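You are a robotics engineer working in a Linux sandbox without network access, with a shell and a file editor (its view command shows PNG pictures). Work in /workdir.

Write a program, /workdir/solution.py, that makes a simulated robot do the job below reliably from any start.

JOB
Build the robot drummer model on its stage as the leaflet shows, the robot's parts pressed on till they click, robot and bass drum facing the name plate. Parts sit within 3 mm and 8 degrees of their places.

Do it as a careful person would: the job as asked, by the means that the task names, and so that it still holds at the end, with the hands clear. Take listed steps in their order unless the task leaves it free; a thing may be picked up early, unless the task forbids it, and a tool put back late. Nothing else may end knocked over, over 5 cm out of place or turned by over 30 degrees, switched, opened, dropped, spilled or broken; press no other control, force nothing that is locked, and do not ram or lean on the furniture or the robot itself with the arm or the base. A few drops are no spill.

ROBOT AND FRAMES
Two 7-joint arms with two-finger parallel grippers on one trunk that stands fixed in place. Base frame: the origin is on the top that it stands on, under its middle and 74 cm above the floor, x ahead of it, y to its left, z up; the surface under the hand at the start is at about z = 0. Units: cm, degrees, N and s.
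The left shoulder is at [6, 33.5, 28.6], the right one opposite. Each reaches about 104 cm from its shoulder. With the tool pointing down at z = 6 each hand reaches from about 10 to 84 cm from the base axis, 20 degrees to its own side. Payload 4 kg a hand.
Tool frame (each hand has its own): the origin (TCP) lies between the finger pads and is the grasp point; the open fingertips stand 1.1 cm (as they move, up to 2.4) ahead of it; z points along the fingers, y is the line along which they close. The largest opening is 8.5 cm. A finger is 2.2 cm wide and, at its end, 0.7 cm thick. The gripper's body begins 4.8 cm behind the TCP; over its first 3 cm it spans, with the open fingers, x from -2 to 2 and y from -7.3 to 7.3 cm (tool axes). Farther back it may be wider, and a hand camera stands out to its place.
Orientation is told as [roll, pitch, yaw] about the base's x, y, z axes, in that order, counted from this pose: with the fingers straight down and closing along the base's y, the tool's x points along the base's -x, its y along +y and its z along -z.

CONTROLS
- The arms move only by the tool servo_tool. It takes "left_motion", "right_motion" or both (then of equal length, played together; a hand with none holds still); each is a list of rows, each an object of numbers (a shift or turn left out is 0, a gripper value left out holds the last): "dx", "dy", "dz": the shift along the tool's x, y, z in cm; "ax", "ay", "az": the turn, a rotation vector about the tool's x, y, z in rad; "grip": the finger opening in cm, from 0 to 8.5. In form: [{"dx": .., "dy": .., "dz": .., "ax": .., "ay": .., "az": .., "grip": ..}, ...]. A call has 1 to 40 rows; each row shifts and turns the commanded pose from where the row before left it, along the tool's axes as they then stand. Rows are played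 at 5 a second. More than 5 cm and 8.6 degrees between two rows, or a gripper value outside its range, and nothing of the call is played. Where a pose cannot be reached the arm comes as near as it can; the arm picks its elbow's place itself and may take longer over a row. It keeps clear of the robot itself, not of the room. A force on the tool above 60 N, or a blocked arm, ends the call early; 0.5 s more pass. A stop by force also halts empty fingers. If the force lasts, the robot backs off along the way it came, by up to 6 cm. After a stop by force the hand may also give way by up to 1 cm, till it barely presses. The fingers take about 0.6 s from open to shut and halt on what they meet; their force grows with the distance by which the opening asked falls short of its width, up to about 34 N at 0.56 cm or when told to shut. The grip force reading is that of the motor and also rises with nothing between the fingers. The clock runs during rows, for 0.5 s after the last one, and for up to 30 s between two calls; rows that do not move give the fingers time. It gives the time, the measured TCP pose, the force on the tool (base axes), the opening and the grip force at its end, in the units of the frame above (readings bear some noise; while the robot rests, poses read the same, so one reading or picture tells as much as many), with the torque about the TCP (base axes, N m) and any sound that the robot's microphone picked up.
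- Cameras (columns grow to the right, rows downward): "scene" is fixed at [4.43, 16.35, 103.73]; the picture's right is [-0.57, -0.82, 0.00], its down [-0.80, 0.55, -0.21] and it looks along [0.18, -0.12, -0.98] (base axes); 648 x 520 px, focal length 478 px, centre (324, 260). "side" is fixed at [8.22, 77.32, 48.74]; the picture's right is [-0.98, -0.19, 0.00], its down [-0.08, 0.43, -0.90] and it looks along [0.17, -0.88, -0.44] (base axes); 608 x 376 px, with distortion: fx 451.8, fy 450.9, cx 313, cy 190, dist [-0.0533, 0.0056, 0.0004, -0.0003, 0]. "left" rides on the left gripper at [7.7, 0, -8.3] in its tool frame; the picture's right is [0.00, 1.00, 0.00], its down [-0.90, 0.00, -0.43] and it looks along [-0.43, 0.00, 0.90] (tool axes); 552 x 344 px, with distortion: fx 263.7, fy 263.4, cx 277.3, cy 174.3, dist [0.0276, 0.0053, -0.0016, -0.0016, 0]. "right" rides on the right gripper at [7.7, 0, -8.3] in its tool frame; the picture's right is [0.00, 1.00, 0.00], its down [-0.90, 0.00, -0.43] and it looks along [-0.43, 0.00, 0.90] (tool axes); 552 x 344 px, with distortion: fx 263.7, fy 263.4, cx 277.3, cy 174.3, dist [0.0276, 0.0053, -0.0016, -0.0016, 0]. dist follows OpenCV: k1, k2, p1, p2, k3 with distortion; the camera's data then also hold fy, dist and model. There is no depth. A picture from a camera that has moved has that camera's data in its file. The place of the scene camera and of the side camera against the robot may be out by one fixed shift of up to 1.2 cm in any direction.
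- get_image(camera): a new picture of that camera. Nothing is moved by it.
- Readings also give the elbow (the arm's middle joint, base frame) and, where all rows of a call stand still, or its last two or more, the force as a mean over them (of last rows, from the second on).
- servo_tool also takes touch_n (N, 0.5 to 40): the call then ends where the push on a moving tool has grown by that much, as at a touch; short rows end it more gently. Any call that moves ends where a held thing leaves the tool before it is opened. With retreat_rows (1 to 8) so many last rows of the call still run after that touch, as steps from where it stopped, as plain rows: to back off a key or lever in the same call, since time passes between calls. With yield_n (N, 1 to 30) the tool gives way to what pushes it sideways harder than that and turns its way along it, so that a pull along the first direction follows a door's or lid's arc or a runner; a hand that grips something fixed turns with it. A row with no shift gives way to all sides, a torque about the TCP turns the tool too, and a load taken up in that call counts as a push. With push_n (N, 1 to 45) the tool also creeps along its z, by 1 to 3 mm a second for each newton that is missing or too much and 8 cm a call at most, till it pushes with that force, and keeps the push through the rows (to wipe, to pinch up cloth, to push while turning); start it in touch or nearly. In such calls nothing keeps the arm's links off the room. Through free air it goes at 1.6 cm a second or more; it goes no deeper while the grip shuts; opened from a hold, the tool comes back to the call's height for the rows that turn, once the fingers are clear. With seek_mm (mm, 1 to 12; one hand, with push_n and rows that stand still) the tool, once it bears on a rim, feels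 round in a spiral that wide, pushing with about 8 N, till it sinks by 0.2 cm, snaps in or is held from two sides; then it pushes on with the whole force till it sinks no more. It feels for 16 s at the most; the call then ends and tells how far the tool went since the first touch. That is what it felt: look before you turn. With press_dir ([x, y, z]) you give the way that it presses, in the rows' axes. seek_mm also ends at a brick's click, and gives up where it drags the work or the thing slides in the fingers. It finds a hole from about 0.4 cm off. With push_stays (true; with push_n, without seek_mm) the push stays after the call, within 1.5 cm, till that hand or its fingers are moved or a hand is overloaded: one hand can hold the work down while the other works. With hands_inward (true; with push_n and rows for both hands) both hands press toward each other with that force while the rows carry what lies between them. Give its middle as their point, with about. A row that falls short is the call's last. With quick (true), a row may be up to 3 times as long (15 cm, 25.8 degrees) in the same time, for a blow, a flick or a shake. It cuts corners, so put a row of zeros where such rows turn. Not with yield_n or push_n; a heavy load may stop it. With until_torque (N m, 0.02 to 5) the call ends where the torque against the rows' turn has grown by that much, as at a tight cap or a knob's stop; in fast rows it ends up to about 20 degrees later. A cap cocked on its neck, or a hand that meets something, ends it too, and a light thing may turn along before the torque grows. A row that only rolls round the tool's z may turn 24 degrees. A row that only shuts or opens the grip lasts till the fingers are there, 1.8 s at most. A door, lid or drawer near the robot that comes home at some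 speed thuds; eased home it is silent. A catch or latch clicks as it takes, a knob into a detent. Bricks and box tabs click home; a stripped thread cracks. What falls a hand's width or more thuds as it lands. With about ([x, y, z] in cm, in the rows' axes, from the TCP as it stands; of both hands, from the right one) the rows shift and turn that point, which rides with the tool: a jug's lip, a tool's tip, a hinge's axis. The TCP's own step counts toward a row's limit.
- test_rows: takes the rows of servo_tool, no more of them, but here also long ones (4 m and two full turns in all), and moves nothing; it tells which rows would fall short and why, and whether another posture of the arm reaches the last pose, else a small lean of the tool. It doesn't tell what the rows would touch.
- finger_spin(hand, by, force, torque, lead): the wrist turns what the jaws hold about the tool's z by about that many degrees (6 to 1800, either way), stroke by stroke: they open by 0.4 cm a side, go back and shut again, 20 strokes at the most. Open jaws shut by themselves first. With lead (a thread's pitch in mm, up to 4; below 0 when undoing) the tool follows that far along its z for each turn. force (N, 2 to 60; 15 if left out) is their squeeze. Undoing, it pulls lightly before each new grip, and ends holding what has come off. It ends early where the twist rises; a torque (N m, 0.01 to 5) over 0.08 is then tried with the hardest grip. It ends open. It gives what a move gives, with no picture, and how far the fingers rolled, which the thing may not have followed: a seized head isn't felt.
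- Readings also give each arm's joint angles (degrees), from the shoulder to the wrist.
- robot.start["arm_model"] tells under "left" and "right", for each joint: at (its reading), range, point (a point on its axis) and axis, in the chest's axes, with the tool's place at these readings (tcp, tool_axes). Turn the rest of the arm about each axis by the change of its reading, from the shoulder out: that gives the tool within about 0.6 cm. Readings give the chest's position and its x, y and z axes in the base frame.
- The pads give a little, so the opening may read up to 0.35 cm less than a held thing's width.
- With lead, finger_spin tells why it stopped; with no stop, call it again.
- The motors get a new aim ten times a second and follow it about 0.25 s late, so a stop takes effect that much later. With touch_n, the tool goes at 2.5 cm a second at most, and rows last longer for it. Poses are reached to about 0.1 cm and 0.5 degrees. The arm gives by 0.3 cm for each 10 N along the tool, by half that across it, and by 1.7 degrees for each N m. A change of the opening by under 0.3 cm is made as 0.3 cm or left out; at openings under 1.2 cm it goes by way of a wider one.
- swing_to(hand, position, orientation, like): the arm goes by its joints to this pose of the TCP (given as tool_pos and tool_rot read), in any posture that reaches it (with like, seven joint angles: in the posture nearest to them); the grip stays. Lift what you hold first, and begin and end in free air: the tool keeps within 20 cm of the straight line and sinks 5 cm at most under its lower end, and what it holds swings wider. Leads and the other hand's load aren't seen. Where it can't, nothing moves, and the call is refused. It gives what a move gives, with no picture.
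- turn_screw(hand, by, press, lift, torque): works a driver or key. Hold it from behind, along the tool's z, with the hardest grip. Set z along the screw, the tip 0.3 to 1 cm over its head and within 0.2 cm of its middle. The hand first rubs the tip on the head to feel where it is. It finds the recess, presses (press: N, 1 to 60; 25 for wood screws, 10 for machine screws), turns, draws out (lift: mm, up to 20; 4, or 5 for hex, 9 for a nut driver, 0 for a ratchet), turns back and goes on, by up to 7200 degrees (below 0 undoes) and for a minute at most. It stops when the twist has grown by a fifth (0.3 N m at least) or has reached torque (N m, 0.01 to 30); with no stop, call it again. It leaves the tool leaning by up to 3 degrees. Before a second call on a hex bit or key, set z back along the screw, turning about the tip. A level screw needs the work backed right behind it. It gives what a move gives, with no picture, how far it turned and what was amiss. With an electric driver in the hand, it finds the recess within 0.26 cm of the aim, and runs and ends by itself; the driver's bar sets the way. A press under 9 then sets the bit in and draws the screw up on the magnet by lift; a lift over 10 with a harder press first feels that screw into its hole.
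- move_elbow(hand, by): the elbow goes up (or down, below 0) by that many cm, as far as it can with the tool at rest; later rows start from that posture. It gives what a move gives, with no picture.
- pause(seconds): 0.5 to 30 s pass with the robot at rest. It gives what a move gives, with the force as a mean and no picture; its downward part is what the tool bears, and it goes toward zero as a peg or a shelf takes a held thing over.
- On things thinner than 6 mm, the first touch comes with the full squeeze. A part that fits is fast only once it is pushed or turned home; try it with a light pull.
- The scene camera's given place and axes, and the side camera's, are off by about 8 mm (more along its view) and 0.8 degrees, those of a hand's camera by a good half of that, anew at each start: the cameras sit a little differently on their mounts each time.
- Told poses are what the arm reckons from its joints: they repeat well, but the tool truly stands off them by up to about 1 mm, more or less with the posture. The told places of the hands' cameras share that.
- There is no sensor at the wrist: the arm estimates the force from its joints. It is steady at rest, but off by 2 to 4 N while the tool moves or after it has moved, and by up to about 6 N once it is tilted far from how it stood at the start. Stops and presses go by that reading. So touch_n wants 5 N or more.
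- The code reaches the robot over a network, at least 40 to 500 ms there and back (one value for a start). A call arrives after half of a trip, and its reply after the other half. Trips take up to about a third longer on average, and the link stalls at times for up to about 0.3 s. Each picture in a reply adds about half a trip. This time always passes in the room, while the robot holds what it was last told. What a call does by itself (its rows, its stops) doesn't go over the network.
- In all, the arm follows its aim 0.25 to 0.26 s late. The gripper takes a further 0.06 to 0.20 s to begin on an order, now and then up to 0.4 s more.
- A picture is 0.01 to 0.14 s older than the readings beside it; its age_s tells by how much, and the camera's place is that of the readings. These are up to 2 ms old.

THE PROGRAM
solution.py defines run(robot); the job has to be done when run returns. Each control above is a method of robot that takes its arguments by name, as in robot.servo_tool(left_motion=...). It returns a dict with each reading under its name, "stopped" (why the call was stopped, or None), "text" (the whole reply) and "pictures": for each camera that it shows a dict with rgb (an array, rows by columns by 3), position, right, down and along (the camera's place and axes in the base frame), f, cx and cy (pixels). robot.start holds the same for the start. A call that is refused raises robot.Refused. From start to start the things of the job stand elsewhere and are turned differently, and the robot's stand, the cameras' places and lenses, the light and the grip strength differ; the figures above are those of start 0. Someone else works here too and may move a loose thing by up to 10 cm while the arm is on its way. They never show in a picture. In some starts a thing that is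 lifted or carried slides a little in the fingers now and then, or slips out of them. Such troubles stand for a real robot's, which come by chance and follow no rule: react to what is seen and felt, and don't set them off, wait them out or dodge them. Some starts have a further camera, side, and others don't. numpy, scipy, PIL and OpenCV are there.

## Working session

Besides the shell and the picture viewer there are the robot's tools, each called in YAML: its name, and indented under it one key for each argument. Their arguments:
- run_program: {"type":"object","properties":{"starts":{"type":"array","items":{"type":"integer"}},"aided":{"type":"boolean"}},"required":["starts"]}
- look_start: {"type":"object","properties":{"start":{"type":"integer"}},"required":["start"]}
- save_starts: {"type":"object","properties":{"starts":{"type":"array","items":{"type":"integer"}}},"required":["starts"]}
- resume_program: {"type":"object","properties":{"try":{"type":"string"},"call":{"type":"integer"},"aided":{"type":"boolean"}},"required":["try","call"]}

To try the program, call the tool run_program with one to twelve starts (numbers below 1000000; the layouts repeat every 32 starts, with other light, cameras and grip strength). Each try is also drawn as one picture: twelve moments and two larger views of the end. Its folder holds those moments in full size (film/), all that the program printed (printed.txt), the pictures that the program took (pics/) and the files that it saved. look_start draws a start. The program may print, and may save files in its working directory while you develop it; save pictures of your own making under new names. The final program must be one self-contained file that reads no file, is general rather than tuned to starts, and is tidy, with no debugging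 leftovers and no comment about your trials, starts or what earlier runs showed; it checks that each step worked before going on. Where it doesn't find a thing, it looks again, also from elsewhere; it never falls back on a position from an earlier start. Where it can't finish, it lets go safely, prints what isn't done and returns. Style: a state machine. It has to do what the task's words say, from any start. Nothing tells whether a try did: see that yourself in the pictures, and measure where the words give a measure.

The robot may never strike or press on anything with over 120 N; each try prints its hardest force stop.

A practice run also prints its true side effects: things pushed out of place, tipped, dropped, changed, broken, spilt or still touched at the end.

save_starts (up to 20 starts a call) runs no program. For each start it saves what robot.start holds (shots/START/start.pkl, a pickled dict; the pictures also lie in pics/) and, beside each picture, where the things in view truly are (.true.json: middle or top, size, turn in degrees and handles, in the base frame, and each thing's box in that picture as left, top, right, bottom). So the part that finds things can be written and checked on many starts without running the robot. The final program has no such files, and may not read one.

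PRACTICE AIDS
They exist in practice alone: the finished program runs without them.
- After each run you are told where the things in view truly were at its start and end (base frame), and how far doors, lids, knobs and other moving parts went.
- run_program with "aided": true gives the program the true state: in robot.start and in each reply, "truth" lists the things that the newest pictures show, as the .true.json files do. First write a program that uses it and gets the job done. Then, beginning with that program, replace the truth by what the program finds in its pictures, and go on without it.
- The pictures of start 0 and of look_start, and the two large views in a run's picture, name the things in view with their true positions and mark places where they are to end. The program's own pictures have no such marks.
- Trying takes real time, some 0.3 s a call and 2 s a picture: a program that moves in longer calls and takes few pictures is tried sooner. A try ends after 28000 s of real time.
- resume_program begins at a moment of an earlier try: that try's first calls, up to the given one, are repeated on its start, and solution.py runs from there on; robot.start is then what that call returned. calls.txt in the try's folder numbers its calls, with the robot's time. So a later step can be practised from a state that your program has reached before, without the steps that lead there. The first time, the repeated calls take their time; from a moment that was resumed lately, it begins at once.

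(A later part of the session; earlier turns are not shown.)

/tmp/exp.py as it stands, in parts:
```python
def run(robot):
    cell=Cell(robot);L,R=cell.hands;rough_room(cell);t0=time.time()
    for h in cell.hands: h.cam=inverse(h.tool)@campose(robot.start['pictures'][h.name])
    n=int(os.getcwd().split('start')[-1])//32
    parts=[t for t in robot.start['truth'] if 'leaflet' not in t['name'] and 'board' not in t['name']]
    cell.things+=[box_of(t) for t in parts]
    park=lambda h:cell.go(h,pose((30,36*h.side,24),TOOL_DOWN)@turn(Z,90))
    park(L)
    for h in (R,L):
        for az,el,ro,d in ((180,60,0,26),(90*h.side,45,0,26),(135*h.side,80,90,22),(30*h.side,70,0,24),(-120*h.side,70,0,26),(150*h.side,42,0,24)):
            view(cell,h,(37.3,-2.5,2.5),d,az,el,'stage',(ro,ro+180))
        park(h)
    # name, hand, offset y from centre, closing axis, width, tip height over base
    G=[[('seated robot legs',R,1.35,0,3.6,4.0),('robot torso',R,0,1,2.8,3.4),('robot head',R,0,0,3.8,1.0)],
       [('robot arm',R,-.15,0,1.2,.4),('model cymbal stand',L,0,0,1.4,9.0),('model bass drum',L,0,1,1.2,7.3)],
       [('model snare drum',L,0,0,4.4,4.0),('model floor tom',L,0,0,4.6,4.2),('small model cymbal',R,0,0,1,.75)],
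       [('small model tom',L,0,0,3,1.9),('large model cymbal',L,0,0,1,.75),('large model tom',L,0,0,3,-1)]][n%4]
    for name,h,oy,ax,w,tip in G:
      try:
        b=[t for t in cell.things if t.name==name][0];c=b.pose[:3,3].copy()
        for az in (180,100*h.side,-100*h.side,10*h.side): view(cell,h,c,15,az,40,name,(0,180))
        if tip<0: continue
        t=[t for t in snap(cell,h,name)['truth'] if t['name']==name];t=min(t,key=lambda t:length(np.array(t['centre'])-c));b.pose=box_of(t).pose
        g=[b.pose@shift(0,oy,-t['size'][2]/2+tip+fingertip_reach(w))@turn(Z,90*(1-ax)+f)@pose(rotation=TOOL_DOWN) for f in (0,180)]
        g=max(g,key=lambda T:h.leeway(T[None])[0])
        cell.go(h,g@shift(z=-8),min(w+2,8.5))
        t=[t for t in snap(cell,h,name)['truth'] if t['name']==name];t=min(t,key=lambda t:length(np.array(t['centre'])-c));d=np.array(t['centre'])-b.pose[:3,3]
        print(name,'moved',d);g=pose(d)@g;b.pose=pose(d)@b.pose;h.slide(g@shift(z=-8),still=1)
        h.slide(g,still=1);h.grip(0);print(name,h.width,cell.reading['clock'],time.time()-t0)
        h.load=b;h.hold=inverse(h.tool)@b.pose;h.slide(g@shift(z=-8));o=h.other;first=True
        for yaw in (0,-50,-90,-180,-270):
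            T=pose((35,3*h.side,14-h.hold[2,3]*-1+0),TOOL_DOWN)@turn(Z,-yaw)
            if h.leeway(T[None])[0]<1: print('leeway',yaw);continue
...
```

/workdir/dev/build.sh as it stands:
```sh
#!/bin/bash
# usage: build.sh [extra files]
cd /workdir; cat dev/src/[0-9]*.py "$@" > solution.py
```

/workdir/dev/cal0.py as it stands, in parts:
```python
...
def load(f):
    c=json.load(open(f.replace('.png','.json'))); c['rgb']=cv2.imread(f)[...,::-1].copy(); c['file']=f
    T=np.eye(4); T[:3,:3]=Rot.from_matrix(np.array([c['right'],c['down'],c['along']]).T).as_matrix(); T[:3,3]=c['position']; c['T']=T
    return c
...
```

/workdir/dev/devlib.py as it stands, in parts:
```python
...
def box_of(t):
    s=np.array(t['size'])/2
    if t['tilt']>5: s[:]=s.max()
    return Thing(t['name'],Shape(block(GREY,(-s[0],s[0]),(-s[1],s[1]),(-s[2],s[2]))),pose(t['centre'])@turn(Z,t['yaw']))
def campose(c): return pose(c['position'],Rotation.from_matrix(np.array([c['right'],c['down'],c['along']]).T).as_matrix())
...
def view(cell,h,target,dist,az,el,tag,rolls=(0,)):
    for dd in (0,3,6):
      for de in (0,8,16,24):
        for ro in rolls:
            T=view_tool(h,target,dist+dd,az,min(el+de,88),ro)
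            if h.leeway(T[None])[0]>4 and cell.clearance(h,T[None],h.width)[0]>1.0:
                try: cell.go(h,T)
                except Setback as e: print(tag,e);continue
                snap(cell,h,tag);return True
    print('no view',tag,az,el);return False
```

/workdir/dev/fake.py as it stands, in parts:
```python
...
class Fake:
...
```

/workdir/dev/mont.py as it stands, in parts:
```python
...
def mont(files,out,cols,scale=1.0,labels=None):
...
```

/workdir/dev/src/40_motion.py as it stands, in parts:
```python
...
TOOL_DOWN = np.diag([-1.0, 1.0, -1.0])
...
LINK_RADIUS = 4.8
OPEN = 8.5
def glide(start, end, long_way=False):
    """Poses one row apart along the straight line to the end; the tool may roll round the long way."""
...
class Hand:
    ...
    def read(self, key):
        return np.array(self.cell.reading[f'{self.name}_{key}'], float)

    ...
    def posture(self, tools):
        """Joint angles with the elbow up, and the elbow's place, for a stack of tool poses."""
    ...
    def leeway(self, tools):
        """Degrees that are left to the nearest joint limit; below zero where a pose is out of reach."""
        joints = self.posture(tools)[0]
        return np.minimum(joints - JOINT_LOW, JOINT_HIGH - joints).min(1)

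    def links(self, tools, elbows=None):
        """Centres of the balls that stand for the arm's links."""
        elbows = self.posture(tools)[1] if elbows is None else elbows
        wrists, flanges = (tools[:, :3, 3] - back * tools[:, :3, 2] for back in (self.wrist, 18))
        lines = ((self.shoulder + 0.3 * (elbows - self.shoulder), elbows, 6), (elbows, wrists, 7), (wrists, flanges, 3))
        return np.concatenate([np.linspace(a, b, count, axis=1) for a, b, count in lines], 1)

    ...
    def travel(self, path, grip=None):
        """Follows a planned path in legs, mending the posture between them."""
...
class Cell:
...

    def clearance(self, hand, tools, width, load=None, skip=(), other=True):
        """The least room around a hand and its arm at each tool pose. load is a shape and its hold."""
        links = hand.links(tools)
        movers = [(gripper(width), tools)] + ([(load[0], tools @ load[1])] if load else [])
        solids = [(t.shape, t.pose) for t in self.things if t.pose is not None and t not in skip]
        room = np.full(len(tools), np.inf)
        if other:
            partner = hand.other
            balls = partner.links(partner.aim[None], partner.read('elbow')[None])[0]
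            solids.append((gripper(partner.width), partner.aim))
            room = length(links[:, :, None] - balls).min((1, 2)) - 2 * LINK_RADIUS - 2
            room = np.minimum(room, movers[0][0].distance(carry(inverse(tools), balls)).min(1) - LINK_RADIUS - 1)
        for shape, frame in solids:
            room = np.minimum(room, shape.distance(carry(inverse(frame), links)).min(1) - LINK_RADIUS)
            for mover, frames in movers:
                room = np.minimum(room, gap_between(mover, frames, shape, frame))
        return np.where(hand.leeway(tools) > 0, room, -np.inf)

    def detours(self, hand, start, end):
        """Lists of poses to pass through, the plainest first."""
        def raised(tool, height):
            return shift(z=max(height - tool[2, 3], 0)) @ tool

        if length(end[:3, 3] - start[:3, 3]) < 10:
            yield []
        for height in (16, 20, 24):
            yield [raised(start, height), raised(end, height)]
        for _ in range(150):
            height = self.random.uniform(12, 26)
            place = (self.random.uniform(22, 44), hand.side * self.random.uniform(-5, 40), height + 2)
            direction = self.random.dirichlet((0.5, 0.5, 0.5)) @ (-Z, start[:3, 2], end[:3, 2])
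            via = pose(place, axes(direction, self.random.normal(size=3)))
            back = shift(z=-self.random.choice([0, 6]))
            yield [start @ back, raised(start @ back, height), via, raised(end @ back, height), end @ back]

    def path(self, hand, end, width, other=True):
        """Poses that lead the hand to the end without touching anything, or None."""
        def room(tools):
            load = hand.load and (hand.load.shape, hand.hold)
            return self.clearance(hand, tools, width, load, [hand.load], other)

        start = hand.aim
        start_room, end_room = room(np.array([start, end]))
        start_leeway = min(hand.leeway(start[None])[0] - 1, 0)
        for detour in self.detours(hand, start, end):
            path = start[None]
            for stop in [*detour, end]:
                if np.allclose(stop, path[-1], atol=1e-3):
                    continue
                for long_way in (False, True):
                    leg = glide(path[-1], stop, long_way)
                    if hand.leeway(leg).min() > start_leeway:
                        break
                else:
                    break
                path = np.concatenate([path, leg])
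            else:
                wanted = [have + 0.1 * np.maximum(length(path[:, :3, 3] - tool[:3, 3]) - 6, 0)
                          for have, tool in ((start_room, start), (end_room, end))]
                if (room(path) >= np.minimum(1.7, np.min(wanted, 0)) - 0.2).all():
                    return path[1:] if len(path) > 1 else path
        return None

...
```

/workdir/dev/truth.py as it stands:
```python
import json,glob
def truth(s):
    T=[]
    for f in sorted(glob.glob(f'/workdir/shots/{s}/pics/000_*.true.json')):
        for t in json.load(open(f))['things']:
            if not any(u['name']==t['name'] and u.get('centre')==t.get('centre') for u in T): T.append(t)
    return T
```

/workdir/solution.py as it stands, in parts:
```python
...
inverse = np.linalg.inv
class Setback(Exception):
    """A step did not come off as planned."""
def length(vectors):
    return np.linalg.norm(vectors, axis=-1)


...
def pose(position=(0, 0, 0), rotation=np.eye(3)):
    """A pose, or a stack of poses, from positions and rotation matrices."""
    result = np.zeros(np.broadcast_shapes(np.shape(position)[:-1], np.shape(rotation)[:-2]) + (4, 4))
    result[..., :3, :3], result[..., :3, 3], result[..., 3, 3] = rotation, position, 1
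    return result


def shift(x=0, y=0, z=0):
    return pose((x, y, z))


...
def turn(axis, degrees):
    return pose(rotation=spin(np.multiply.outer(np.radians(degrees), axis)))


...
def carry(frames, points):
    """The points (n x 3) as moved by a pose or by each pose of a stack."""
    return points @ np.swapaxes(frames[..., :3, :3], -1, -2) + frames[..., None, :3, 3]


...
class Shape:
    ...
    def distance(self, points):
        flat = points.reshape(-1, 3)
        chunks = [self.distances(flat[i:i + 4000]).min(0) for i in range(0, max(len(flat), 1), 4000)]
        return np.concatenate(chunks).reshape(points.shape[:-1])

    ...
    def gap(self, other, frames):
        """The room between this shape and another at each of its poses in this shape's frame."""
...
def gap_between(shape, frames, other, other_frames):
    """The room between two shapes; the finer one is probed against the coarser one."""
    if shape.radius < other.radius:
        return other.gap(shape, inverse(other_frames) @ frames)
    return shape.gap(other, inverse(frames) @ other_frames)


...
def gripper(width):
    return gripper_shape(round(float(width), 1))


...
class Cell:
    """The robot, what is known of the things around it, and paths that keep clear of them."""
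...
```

```bash
cd /workdir; python3 - <<'E'
f='dev/src/40_motion.py';s=open(f).read()
a=s.index("    def clearance(self");b=s.index("    def detours(")
s=s[:a]+'''    def clearance(self, hand, tools, width, load=None, skip=()):
        """The least room between a hand with its arm and the things, at each tool pose. load is a shape and its hold."""
        room = np.full(len(tools), -np.inf)
        alive = np.flatnonzero(hand.leeway(tools) > -4)
        room[alive] = np.inf
        for thing in self.things:
            alive = alive[room[alive] > -0.5]
            if thing.pose is None or thing in skip or not len(alive):
                continue
            gaps = [room[alive], gap_between(gripper(width), tools[alive], thing.shape, thing.pose)]
            if load:
                gaps.append(gap_between(load[0], tools[alive] @ load[1], thing.shape, thing.pose))
            room[alive] = np.min(gaps, 0)
        alive = alive[room[alive] > -0.5]
        if len(alive):
            links = hand.links(tools[alive])
            for thing in self.things:
                if thing.pose is not None and thing not in skip:
                    gaps = thing.shape.distance(carry(inverse(thing.pose), links)).min(1) - LINK_RADIUS
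                    room[alive] = np.minimum(room[alive], gaps)
        return room

    @staticmethod
    def elbow_room(hand, tools, width, other_tool):
        """The least room between the two arms at each tool pose of one of them."""
        links, other_links = hand.links(tools), hand.other.links(other_tool[None])[0]
        mine, theirs = gripper(width), gripper(hand.other.width)
        return np.min([length(links[:, :, None] - other_links).min((1, 2)) - 2 * LINK_RADIUS - 2,
                       mine.distance(carry(inverse(tools), other_links)).min(1) - LINK_RADIUS - 1,
                       theirs.distance(carry(inverse(other_tool), links)).min(1) - LINK_RADIUS - 1,
                       theirs.gap(mine, inverse(other_tool) @ tools)], 0)

'''+s[b:]
a=s.index("    def path(self")
s=s[:a]+'''    def path(self, hand, end, width, mind_other=True):
        """Poses that lead the hand to the end without touching anything, or None."""
        def room(tools):
            gaps = self.clearance(hand, tools, width, hand.load and (hand.load.shape, hand.hold), [hand.load])
            return np.minimum(gaps, self.elbow_room(hand, tools, width, hand.other.aim)) if mind_other else gaps

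        start = hand.aim
        start_room, end_room = room(np.array([start, end]))
        if end_room < 0:
            return None
        least_leeway = min(hand.leeway(start[None])[0] - 1, 0)
        for detour in self.detours(hand, start, end):
            path = start[None]
            for stop in [*detour, end]:
                if np.allclose(stop, path[-1], atol=1e-3):
                    continue
                legs = [glide(path[-1], stop, long_way) for long_way in (False, True)]
                legs = [leg for leg in legs if hand.leeway(leg).min() > least_leeway]
                if not legs:
                    break
                path = np.concatenate([path, legs[0]])
            else:
                wanted = [have + 0.1 * np.maximum(length(path[:, :3, 3] - tool[:3, 3]) - 6, 0)
                          for have, tool in ((start_room, start), (end_room, end))]
                if (room(path) >= np.minimum(1.7, np.min(wanted, 0)) - 0.2).all():
                    return path[1:] if len(path) > 1 else path
        return None

    def make_way(self, hand, tools):
        """Parks the other hand, as near by as will do, clear of this hand at all these tool poses."""
        other = hand.other
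        if self.elbow_room(hand, tools, OPEN, other.aim).min() > 1.8:
            return
        places = np.array(list(itertools.product((24, 32, 40), other.side * np.array([14, 26, 38, 50, 62]), [24])))
        parks = (pose(places, TOOL_DOWN)[:, None] @ turn(Z, np.array([10, 90, 170, 260]))).reshape(-1, 4, 4)
        parks = parks[(self.clearance(other, parks, OPEN) > 2) & (other.leeway(parks) > 3)]
        room = np.array([self.elbow_room(hand, tools[::-2], OPEN, park).min() for park in parks])
        for index in np.argsort(other.effort(parks) - 5 * np.minimum(room, 5))[:6]:
            path = self.path(other, parks[index], other.width)
            if path is not None:
                return other.travel(path)
        raise Setback(f'the {other.name} hand cannot make way')

    def go(self, hand, end, width=None, move_other=True):
        """Takes a hand through free air, and first gets the other hand out of the way if it has to."""
        widest = hand.width if width is None else max(width, hand.width)
        if move_other and not hand.other.load:
            path = self.path(hand, end, widest, mind_other=False)
            if path is not None:
                self.make_way(hand, path)
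        path = self.path(hand, end, widest)
        if path is None:
            raise Setback(f'no way for the {hand.name} hand')
        hand.travel(path, width)


'''
s=s.replace('''    def links(self, tools, elbows=None):
        """Centres of the balls that stand for the arm's links."""
        elbows = self.posture(tools)[1] if elbows is None else elbows
''','''    def effort(self, tools):
        """Roughly how many seconds it takes to get to each pose."""
        joints = self.posture(np.concatenate([self.aim[None], tools]))[0]
        return np.abs(joints[1:] - joints[0]).max(1) / 40 + length(tools[:, :3, 3] - self.aim[:3, 3]) / 20

    def links(self, tools):
        """Centres of the balls that stand for the arm's links."""
        elbows = self.posture(tools)[1]
''')
open(f,'w').write(s)
f='/tmp/exp.py';s=open(f).read()
s=s.replace("('robot head',R,0,0,3.8,1.0)","('robot head',L,0,0,3.8,1.0)").replace("('large model cymbal',L,","('large model cymbal',R,").replace("('large model tom',L,0,0,3,-1)","('large model tom',R,0,0,3,-1)")
s=s.replace("park=lambda h:cell.go(h,pose((30,36*h.side,24),TOOL_DOWN)@turn(Z,90))","park=lambda h:cell.go(h,pose((33,30*h.side,24),TOOL_DOWN)@turn(Z,90))")
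open(f,'w').write(s)
E
dev/build.sh dev/devlib.py /tmp/exp.py; for n in 14 46 78 110; do mkdir -p /tmp/x_start$n; (cd /tmp/x_start$n; python3 -c "
import sys;sys.path[:0]=['/workdir','/workdir/dev']
import solution as S,fake
S.run(fake.Fake(14,S))" | grep -v moved); done
```

```text
no view seated robot legs 180 40
seated robot legs 0.0 117.3 0.3936188220977783
no view robot torso 180 40
robot torso 0.0 191.60000000000002 0.6842169761657715
no view robot head 180 40
no view robot head 100.0 40
no view robot head -100.0 40
no view robot head 10.0 40
robot head no way for the left hand
done 237.4 0.9549942016601562 2.081924179
no view robot arm 180 40
no view robot arm -100.0 40
robot arm 0.0 109.69999999999999 0.37587499618530273
model cymbal stand 0.0 200.29999999999998 0.6923162937164307
leeway -50
model bass drum 0.0 296.99999999999994 0.9489033222198486
leeway -50
done 357.5 1.113675594329834 2.42155502
model snare drum 0.0 131.29999999999998 0.4595451354980469
leeway -50
no view model floor tom 180 40
model floor tom 0.0 210.29999999999995 0.6804549694061279
leeway -50
no view small model cymbal -100.0 40
small model cymbal 0.0 291.5000000000001 0.9918477535247803
done 342.2000000000002 1.127375602722168 2.39530284
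no view small model tom 180 40
no view small model tom 100.0 40
small model tom 0.0 117.89999999999999 0.380084753036499
leeway -50
no view large model cymbal 180 40
no view large model cymbal -100.0 40
no view large model cymbal 100.0 40
no view large model cymbal -10.0 40
large model cymbal no way for the right hand
no view large model tom 180 40
no view large model tom -100.0 40
no view large model tom 100.0 40
no view large model tom -10.0 40
done 177.69999999999996 0.7278258800506592 1.624296678
```

```bash
cd /tmp/x_start14; cat > /tmp/dbg.py <<'E'
import sys;sys.path[:0]=['/workdir','/workdir/dev']
import solution as S,fake,numpy as np
np.set_printoptions(precision=1,suppress=True,linewidth=150)
orig=S.Cell.path
def path(self,hand,end,width,mind_other=True):
    p=orig(self,hand,end,width,mind_other)
    if p is None:
        T=np.array([hand.aim,end]);print('FAIL',hand.name,mind_other,T[:,:3,3],T[:,:3,2],hand.posture(T)[0],self.clearance(hand,T,width),self.elbow_room(hand,T,width,hand.other.aim),hand.other.aim[:3,3],sep='\n')
        for t in self.things: print(t.name,self.clearance(hand,T[1:],width,skip=[u for u in self.things if u is not t]),end=';')
        print(hand.links(T[1:]))
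        sys.exit()
    return p
S.Cell.path=path
S.run(fake.Fake(14,S))
E
python3 /tmp/dbg.py | tail -32
```

```text
no view robot head 180 40
no view robot head 100.0 40
no view robot head -100.0 40
no view robot head 10.0 40
FAIL
left
False
[[ 33.   30.   24. ]
 [ 21.  -29.3  12.2]]
[[-0. -0. -1.]
 [ 0.  0. -1.]]
[[ -6.3  -0.1  -0.  120.1  -0.   60.  -96.3]
 [-76.5  54.4   0.   53.9   0.   71.7  23.5]]
[ 3.4 -0.7]
[40.3 -1.2]
[ 33. -30.  24.]
room [5.7];robot [-0.7];leaflet [25.6];model stage [5.7];model bass drum [26.5];small model tom [22.7];large model tom [27.1];model floor tom [27.8];model snare drum [25.3];model cymbal stand [19.4];large model cymbal [28.6];model cymbal stand [7.7];small model cymbal [15.6];seated robot legs [9.5];robot torso [8.1];robot arm [4.4];robot arm [5.];robot head [4.4];[[[  8.4  23.   35.9]
  [  9.5  18.4  39.4]
  [ 10.7  13.7  42.8]
  [ 11.8   9.   46.2]
  [ 12.9   4.4  49.6]
  [ 14.   -0.3  53.1]
  [ 14.   -0.3  53.1]
  [ 15.2  -5.1  51.4]
  [ 16.3 -10.   49.8]
  [ 17.5 -14.8  48.1]
  [ 18.7 -19.6  46.5]
  [ 19.8 -24.5  44.8]
  [ 21.  -29.3  43.2]
  [ 21.  -29.3  43.2]
  [ 21.  -29.3  36.7]
  [ 21.  -29.3  30.2]]]
```

```bash
cd /workdir; python3 - <<'E'
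f='/tmp/exp.py';s=open(f).read()
s=s.replace("for f in (0,180)]","for f in ((0,180) if 'robot' in name or 'bass' in name else range(0,360,30))]")
s=s.replace("key=lambda T:h.leeway(T[None])[0])","key=lambda T:min(h.leeway(T[None])[0]/10,cell.clearance(h,(T@shift(z=-8))[None],8.5)[0]))")
s=s.replace("for az in (180,100*h.side,-100*h.side,10*h.side): view(cell,h,c,15,az,40,name,(0,180))","""k=0
        for az in (180,100*h.side,-100*h.side,10*h.side,50,-50):
            if k<3: k+=view(cell,h,c,15,az,40,name,(0,180)) or view(cell,h.other,c,15,az,40,name,(0,180))""")
open(f,'w').write(s)
f='dev/devlib.py';s=open(f).read()
s=s.replace("    if t['tilt']>5: s[:]=s.max()\n","").replace("    print('no view',tag,az,el);return False","    return False")
open(f,'w').write(s)
E
dev/build.sh dev/devlib.py /tmp/exp.py; for n in 14 46 78 110; do mkdir -p /tmp/x_start$n; (cd /tmp/x_start$n; python3 -c "
import sys;sys.path[:0]=['/workdir','/workdir/dev']
import solution as S,fake
S.run(fake.Fake(14,S));print(len(S.LOG))" | grep -v moved); done
```

```text
seated robot legs 0.0 117.3 0.4682040214538574
robot torso 0.0 191.60000000000002 0.7888596057891846
robot head no way for the left hand
done 247.9 1.0936474800109863 2.207151489
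38
robot arm 0.0 110.3 0.4970254898071289
model cymbal stand 0.0 193.29999999999998 0.8307201862335205
leeway -50
model bass drum 0.0 289.19999999999993 1.0611891746520996
leeway -50
done 349.7 1.2248988151550293 2.52179154
43
model snare drum 0.0 126.6 0.46799778938293457
leeway -50
model floor tom 0.0 205.99999999999994 0.7678725719451904
leeway -50
small model cymbal 0.0 292.3999999999999 1.117980718612671
done 343.49999999999994 1.302126169204712 2.71785527
43
small model tom 0.0 126.29999999999998 0.5150134563446045
leeway -50
large model cymbal no way for the right hand
done 205.79999999999995 1.2010769844055176 2.358237189
27
```

```bash
cd /workdir; python3 - <<'E'
import sys; sys.path.insert(0,'dev')
from truth import truth
for s in range(32):
    T=truth(s)
    if T[0]['centre'][:2]!=[37.3,-2.5]: continue
    print(s,len(T),[(t['name'][-8:],t['centre'][:2],t['tilt']) for t in T if t['name'] in('robot head','large model cymbal','large model tom')])
E
```

```text
0 16 [('odel tom', [20.7, 31.2], 0), ('l cymbal', [14.0, 21.6], 0), ('bot head', [27.4, -43.3], 21)]
1 16 [('odel tom', [19.2, 30.4], 0), ('l cymbal', [10.5, 10.7], 0), ('bot head', [31.8, -43.4], 19)]
7 16 [('odel tom', [19.7, 32.4], 0), ('l cymbal', [19.6, 5.2], 0), ('bot head', [28.3, -36.5], 0)]
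10 16 [('odel tom', [21.5, 33.2], 0), ('l cymbal', [14.8, 4.1], 0), ('bot head', [27.5, -43.1], 0)]
12 16 [('odel tom', [19.2, 31.8], 0), ('l cymbal', [22.9, 6.0], 0), ('bot head', [28.3, -36.5], 0)]
13 16 [('odel tom', [14.7, 40.1], 90), ('l cymbal', [6.1, 20.4], 0), ('bot head', [20.8, -23.4], 0)]
14 16 [('odel tom', [24.5, 40.6], 90), ('l cymbal', [20.6, 21.5], 0), ('bot head', [21.0, -29.3], 0)]
15 16 [('odel tom', [20.8, 35.4], 0), ('l cymbal', [18.3, 5.4], 17), ('bot head', [29.2, -43.4], 0)]
16 16 [('odel tom', [21.8, 34.1], 0), ('l cymbal', [20.0, 2.0], 0), ('bot head', [19.3, -24.6], 0)]
17 16 [('odel tom', [22.4, 34.2], 0), ('l cymbal', [13.1, 7.7], 0), ('bot head', [31.9, -43.1], 23)]
18 16 [('odel tom', [17.8, 34.3], 0), ('l cymbal', [11.8, 7.4], 0), ('bot head', [28.3, -36.5], 0)]
19 16 [('odel tom', [19.3, 30.1], 0), ('l cymbal', [11.1, 15.0], 0), ('bot head', [24.1, -36.6], 0)]
22 16 [('odel tom', [22.6, 31.5], 0), ('l cymbal', [21.1, 2.3], 0), ('bot head', [28.3, -36.5], 0)]
23 16 [('odel tom', [19.6, 30.6], 0), ('l cymbal', [19.0, 22.4], 0), ('bot head', [19.3, -22.1], 0)]
27 16 [('odel tom', [14.8, 36.6], 0), ('l cymbal', [16.7, 12.8], 11), ('bot head', [25.0, -43.3], 15)]
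28 16 [('odel tom', [24.8, 30.5], 0), ('l cymbal', [12.7, 11.3], 0), ('bot head', [25.0, -43.5], 0)]
29 16 [('odel tom', [14.6, 34.2], 90), ('l cymbal', [12.5, 2.4], 0), ('bot head', [29.5, -43.4], 20)]
30 16 [('odel tom', [21.7, 35.4], 0), ('l cymbal', [6.9, 14.3], 0), ('bot head', [14.8, -28.0], 0)]
31 16 [('odel tom', [22.2, 30.9], 0), ('l cymbal', [22.9, 6.0], 0), ('bot head', [20.1, -25.7], 0)]
```

```bash
cd /workdir; python3 - <<'E'
f='/tmp/exp.py';s=open(f).read()
s=s.replace("n=int(os.getcwd().split('start')[-1])//32","n={14:0,46:1,78:2,22:3}[int(os.getcwd().split('start')[-1])]")
s=s.replace(",('robot head',L,0,0,3.8,1.0)]",",('small model tom',L,0,0,3,1.9)]")
s=s.replace("[('small model tom',L,0,0,3,1.9),('large model cymbal',R,0,0,1,.75),('large model tom',R,0,0,3,-1)]","[('robot head',R,0,0,3.8,1.0),('large model cymbal',R,0,0,1,.75),('large model tom',R,0,0,4,2.6)]")
open(f,'w').write(s)
E
dev/build.sh dev/devlib.py /tmp/exp.py; for n in 14 22; do mkdir -p /tmp/x_start$n; (cd /tmp/x_start$n; python3 -c "
import sys;sys.path[:0]=['/workdir','/workdir/dev']
import solution as S,fake
S.run(fake.Fake($n,S));print(len(S.LOG))" | grep -v moved); done
```

```text
seated robot legs 0.0 117.3 0.5568070411682129
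robot torso 0.0 191.60000000000002 0.9447805881500244
small model tom 0.0 272.50000000000006 1.3498640060424805
leeway -50
done 333.90000000000015 1.5283660888671875 2.950495888
44
robot head 0.0 113.60000000000001 0.4761626720428467
large model cymbal 0.0 191.1 0.8204488754272461
large model tom no way for the right hand
done 250.79999999999995 1.1726269721984863 2.24119745
38
```

run_program:
  starts: [14,46,78,22]
  aided: true

```text
start 14: the program ran to its end; ended at 346 s after 139 calls; force stops 0; side effects: none; picture: runs/013_start14/film.png
truly, at the start (base frame, cm): model stage middle [37.3, -2.5, 2.2], turned -90.0 degrees; model bass drum middle [42.8, 17.5, 5.3], turned -90.0 degrees; small model tom middle [13.8, 4.0, 1.4], turned -123.0 degrees; large model tom middle [24.5, 40.6, 2.0], turned 179.0 degrees; model floor tom middle [43.3, 30.0, 3.5], turned -90.0 degrees; model snare drum middle [33.3, 23.5, 3.4], turned -90.0 degrees; model cymbal stand middle [33.3, 14.5, 6.3], turned -90.0 degrees; large model cymbal middle [20.6, 21.5, 1.7], turned 56.0 degrees; model cymbal stand middle [45.3, -19.5, 6.3], turned -90.0 degrees; small model cymbal middle [13.1, -7.0, 0.8], turned 16.0 degrees; seated robot legs middle [43.4, -35.5, 3.7], turned -90.0 degrees; robot torso middle [43.8, -27.0, 3.6], turned -90.0 degrees; robot arm middle [28.2, -21.5, 2.4], turned -90.0 degrees; robot arm middle [28.2, -29.0, 2.4], turned -90.0 degrees; robot head middle [21.0, -29.3, 2.2], turned -10.0 degrees; drummer leaflet middle [63.3, -4.4, 13.3], turned -89.0 degrees
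truly, at the end (base frame, cm): model stage middle [37.3, -2.5, 2.2], turned -90.0 degrees; model bass drum middle [42.8, 17.5, 5.3], turned -90.0 degrees; small model tom middle [13.7, 4.0, 1.4], turned -132.0 degrees; large model tom middle [24.5, 40.6, 2.0], turned 179.0 degrees; model floor tom middle [43.3, 30.0, 3.5], turned -90.0 degrees; model snare drum middle [33.3, 23.5, 3.4], turned -90.0 degrees; model cymbal stand middle [33.3, 14.5, 6.3], turned -90.0 degrees; large model cymbal middle [20.6, 21.5, 1.7], turned 56.0 degrees; model cymbal stand middle [45.3, -19.5, 6.3], turned -90.0 degrees; small model cymbal middle [13.1, -7.0, 0.8], turned 16.0 degrees; seated robot legs middle [34.0, -4.1, 5.3], turned -46.0 degrees; robot torso middle [43.9, -27.0, 3.6], turned -90.0 degrees; robot arm middle [28.2, -21.5, 2.4], turned -90.0 degrees; robot arm middle [28.2, -29.0, 2.4], turned -90.0 degrees; robot head middle [21.0, -29.3, 2.2], turned -10.0 degrees; teal band t-shirt middle [37.7, 56.9, 3.6], its own corners (two of the hem, then the upper outer ends) [[37.3, 64.8, 0.5], [38.1, 57.6, 0.5], [27.9, 52.0, 0.5], [45.4, 62.4, 0.5]], the middle of its top edge [35.4, 48.5, 0.9], 21% lying open
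truly, parts that move: cooler swing button slides from 0 (shut) to 1 (open) mm: -0 at the start, -0 to -0 on the way, -0 at the end
seated robot legs moved [0. 0. 0.]
seated robot legs 3.6 137.1 113.59130787849426
seated robot legs the right arm was stopped: stopped in row 8 (right hand): the held thing left the tool; the commanded pose is now the measured one
robot torso no way for the right hand
robot torso no way for the right hand
robot torso no way for the right hand
robot torso no way for the right hand
robot torso moved [0. 0. 0.]
robot torso 2.79 184.9 161.61268830299377
small model tom moved [0. 0. 0.]
small model tom 2.99 280.9 249.00411987304688
leeway -50
done 346.3 316.480516910553 2.40466237

start 46: the program ran to its end; ended at 342 s after 152 calls; force stops 0; side effects: none; picture: runs/013_start46/film.png
truly, at the start (base frame, cm): model stage middle [37.3, -2.5, 2.2], turned -90.0 degrees; model bass drum middle [42.8, 17.5, 5.3], turned -90.0 degrees; small model tom middle [13.8, 4.0, 1.4], turned -123.0 degrees; large model tom middle [24.5, 40.6, 2.0], turned 179.0 degrees; model floor tom middle [43.3, 30.0, 3.5], turned -90.0 degrees; model snare drum middle [33.3, 23.5, 3.4], turned -90.0 degrees; model cymbal stand middle [33.3, 14.5, 6.3], turned -90.0 degrees; large model cymbal middle [20.6, 21.5, 1.7], turned 56.0 degrees; model cymbal stand middle [45.3, -19.5, 6.3], turned -90.0 degrees; small model cymbal middle [13.1, -7.0, 0.8], turned 16.0 degrees; seated robot legs middle [43.4, -35.5, 3.7], turned -90.0 degrees; robot torso middle [43.8, -27.0, 3.6], turned -90.0 degrees; robot arm middle [28.2, -21.5, 2.4], turned -90.0 degrees; robot arm middle [28.2, -29.0, 2.4], turned -90.0 degrees; robot head middle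 [21.0, -29.3, 2.2], turned -10.0 degrees; drummer leaflet middle [63.3, -4.4, 13.3], turned -89.0 degrees
truly, at the end (base frame, cm): model stage middle [37.3, -2.5, 2.2], turned -90.0 degrees; model bass drum middle [42.9, 17.5, 5.3], turned -90.0 degrees; small model tom middle [13.8, 4.0, 1.4], turned -123.0 degrees; large model tom middle [24.5, 40.6, 2.0], turned 179.0 degrees; model floor tom middle [43.3, 30.0, 3.5], turned -90.0 degrees; model snare drum middle [33.3, 23.5, 3.4], turned -90.0 degrees; model cymbal stand middle [33.3, 14.5, 6.3], turned -90.0 degrees; large model cymbal middle [20.6, 21.5, 1.7], turned 56.0 degrees; model cymbal stand middle [45.3, -19.5, 6.3], turned -90.0 degrees; small model cymbal middle [13.1, -7.0, 0.8], turned 16.0 degrees; seated robot legs middle [43.3, -35.5, 3.7], turned -90.0 degrees; robot torso middle [43.8, -27.0, 3.6], turned -90.0 degrees; robot arm middle [28.2, -21.6, 2.4], turned -91.0 degrees; robot arm middle [28.2, -29.0, 2.4], turned -90.0 degrees; robot head middle [21.0, -29.3, 2.2], turned -10.0 degrees; teal band t-shirt middle [37.7, 56.9, 3.6], its own corners (two of the hem, then the upper outer ends) [[37.3, 64.8, 0.5], [38.1, 57.6, 0.5], [27.9, 52.0, 0.5], [45.4, 62.4, 0.5]], the middle of its top edge [35.4, 48.5, 0.9], 21% lying open
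robot arm moved [0. 0. 0.]
robot arm 1.22 116.9 101.03359198570251
model cymbal stand moved [0. 0. 0.]
model cymbal stand 1.41 195.2 171.09102034568787
leeway -50
model bass drum moved [0. 0. 0.]
model bass drum 1.22 285.1 257.52688908576965
leeway -50
done 342.1 319.6988067626953 2.20258365

start 78: the program ran to its end; ended at 370 s after 162 calls; force stops 0; side effects: none; picture: runs/013_start78/film.png
truly, at the start (base frame, cm): model stage middle [37.3, -2.5, 2.2], turned -90.0 degrees; model bass drum middle [42.8, 17.5, 5.3], turned -90.0 degrees; small model tom middle [13.8, 4.0, 1.4], turned -123.0 degrees; large model tom middle [24.5, 40.6, 2.0], turned 179.0 degrees; model floor tom middle [43.3, 30.0, 3.5], turned -90.0 degrees; model snare drum middle [33.3, 23.5, 3.4], turned -90.0 degrees; model cymbal stand middle [33.3, 14.5, 6.3], turned -90.0 degrees; large model cymbal middle [20.6, 21.5, 1.7], turned 56.0 degrees; model cymbal stand middle [45.3, -19.5, 6.3], turned -90.0 degrees; small model cymbal middle [13.1, -7.0, 0.8], turned 16.0 degrees; seated robot legs middle [43.3, -35.5, 3.7], turned -90.0 degrees; robot torso middle [43.8, -27.0, 3.6], turned -90.0 degrees; robot arm middle [28.2, -21.5, 2.4], turned -90.0 degrees; robot arm middle [28.2, -29.0, 2.4], turned -90.0 degrees; robot head middle [21.0, -29.3, 2.2], turned -10.0 degrees; drummer leaflet middle [63.3, -4.5, 13.3], turned -89.0 degrees
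truly, at the end (base frame, cm): model stage middle [37.3, -2.5, 2.2], turned -90.0 degrees; model bass drum middle [42.8, 17.5, 5.3], turned -90.0 degrees; small model tom middle [13.8, 4.0, 1.4], turned -123.0 degrees; large model tom middle [24.5, 40.6, 2.0], turned 179.0 degrees; model floor tom middle [43.4, 30.0, 3.5], turned -89.0 degrees; model snare drum middle [33.1, 23.4, 3.4], turned -92.0 degrees; model cymbal stand middle [33.3, 14.5, 6.3], turned -90.0 degrees; large model cymbal middle [20.6, 21.5, 1.7], turned 56.0 degrees; model cymbal stand middle [45.3, -19.5, 6.3], turned -90.0 degrees; small model cymbal middle [13.2, -7.0, 0.8], turned 15.0 degrees; seated robot legs middle [43.3, -35.5, 3.7], turned -90.0 degrees; robot torso middle [43.8, -27.0, 3.6], turned -90.0 degrees; robot arm middle [28.2, -21.5, 2.4], turned -90.0 degrees; robot arm middle [28.2, -29.0, 2.4], turned -90.0 degrees; robot head middle [21.0, -29.3, 2.2], turned -10.0 degrees; teal band t-shirt middle [37.8, 56.9, 3.6], its own corners (two of the hem, then the upper outer ends) [[37.3, 64.8, 0.5], [38.1, 57.6, 0.5], [27.9, 52.0, 0.5], [45.4, 62.4, 0.5]], the middle of its top edge [35.4, 48.5, 0.9], 21% lying open
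model snare drum moved [0. 0. 0.]
model snare drum 4.35 140.9 115.40368318557739
leeway -50
model floor tom moved [0. 0. 0.]
model floor tom 4.56 222.6 192.41602206230164
leeway -50
small model cymbal moved [0. 0. 0.]
small model cymbal 1.29 316.5 283.5476083755493
done 370.2 344.04469871520996 2.371123959

start 22: the program ran to its end; ended at 293 s after 125 calls; force stops 0; side effects: none; picture: runs/013_start22/film.png
truly, at the start (base frame, cm): model stage middle [37.3, -2.5, 2.2], turned -90.0 degrees; model bass drum middle [42.8, 17.5, 5.3], turned -90.0 degrees; small model tom middle [22.0, 18.8, 2.3], turned -126.0 degrees; large model tom middle [22.6, 31.5, 2.7], turned -171.0 degrees; model floor tom middle [43.3, 30.0, 3.5], turned -90.0 degrees; model snare drum middle [14.1, 18.9, 2.5], turned 52.0 degrees; model cymbal stand middle [33.3, 14.5, 6.3], turned -90.0 degrees; large model cymbal middle [21.1, 2.3, 1.7], turned -94.0 degrees; model cymbal stand middle [45.3, -19.5, 6.3], turned -90.0 degrees; small model cymbal middle [13.0, -8.4, 0.8], turned -58.0 degrees; seated robot legs middle [43.4, -35.5, 3.7], turned -90.0 degrees; robot torso middle [43.8, -27.0, 3.6], turned -90.0 degrees; robot arm middle [18.1, -23.1, 1.4], turned 180.0 degrees; robot arm middle [28.2, -29.0, 2.4], turned -90.0 degrees; robot head middle [28.3, -36.5, 2.2], turned -90.0 degrees; drummer leaflet middle [62.2, -1.7, 13.3], turned -92.0 degrees
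truly, at the end (base frame, cm): model stage middle [37.3, -2.5, 2.2], turned -90.0 degrees; model bass drum middle [42.8, 17.5, 5.3], turned -90.0 degrees; small model tom middle [22.0, 18.8, 2.3], turned -126.0 degrees; large model tom middle [22.6, 31.5, 2.7], turned -172.0 degrees; model floor tom middle [43.3, 30.0, 3.5], turned -90.0 degrees; model snare drum middle [14.1, 18.9, 2.5], turned 52.0 degrees; model cymbal stand middle [33.3, 14.5, 6.3], turned -90.0 degrees; large model cymbal middle [21.2, 2.2, 1.7], turned -95.0 degrees; model cymbal stand middle [45.3, -19.5, 6.3], turned -90.0 degrees; small model cymbal middle [13.0, -8.4, 0.8], turned -58.0 degrees; seated robot legs middle [43.4, -35.5, 3.7], turned -90.0 degrees; robot torso middle [43.8, -27.0, 3.6], turned -90.0 degrees; robot arm middle [18.1, -23.1, 1.4], turned 180.0 degrees; robot arm middle [28.2, -29.0, 2.4], turned -90.0 degrees; robot head middle [28.0, -36.5, 2.2], turned -89.0 degrees; teal band t-shirt middle [37.7, 56.9, 3.6], its own corners (two of the hem, then the upper outer ends) [[37.3, 64.8, 0.5], [38.1, 57.6, 0.5], [27.9, 52.0, 0.5], [45.4, 62.4, 0.5]], the middle of its top edge [35.4, 48.5, 0.9], 21% lying open
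robot head moved [0. 0. 0.]
robot head 3.81 126.9 108.70966219902039
large model cymbal moved [0. 0. 0.]
large model cymbal 1.29 226.8 198.3893539905548
large model tom no way for the right hand
done 292.0 275.61060428619385 1.980150168
```

```bash
cd /workdir; cat > dev/data.py <<'E'
import sys,glob,pickle,json,cv2,numpy as np
def shots(run):
    d=glob.glob(f'/workdir/runs/{run}*')[0];L=pickle.load(open(d+'/log.pkl','rb'))
    F=sorted((f for f in glob.glob(d+'/pics/*.png') if '/000_' not in f),key=lambda x:int(x.split('/')[-1].split('_')[0]))
    for l,f in zip(L,F):
        c=json.load(open(f[:-4]+'.json'));c['rgb']=cv2.imread(f)[...,::-1].copy();l['cam']=c;l['file']=f
    return L
E
python3 - <<'E'
import sys; sys.path.insert(0,'dev')
from data import *; from mont import mont
ims=[];lab=[]
for r in ('013_start14','013_start22'):
    for i,l in enumerate(shots(r)):
        if l['tag']=='stage': continue
        im=cv2.rotate(l['cam']['rgb'][...,::-1],cv2.ROTATE_180)[62:282,166:386];ims.append(im);lab.append(f'{r[-2:]}:{i}{l["hand"][0]}')
mont(ims,'tmp/a.png',9,1,lab)
ims=[];lab=[]
for r in ('013_start46','013_start78'):
    for i,l in enumerate(shots(r)):
        if l['tag']=='stage': continue
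        im=cv2.rotate(l['cam']['rgb'][...,::-1],cv2.ROTATE_180)[62:282,166:386];ims.append(im);lab.append(f'{r[-2:]}:{i}{l["hand"][0]}')
mont(ims,'tmp/b.png',9,1,lab)
E
```

```text
(no output)
```

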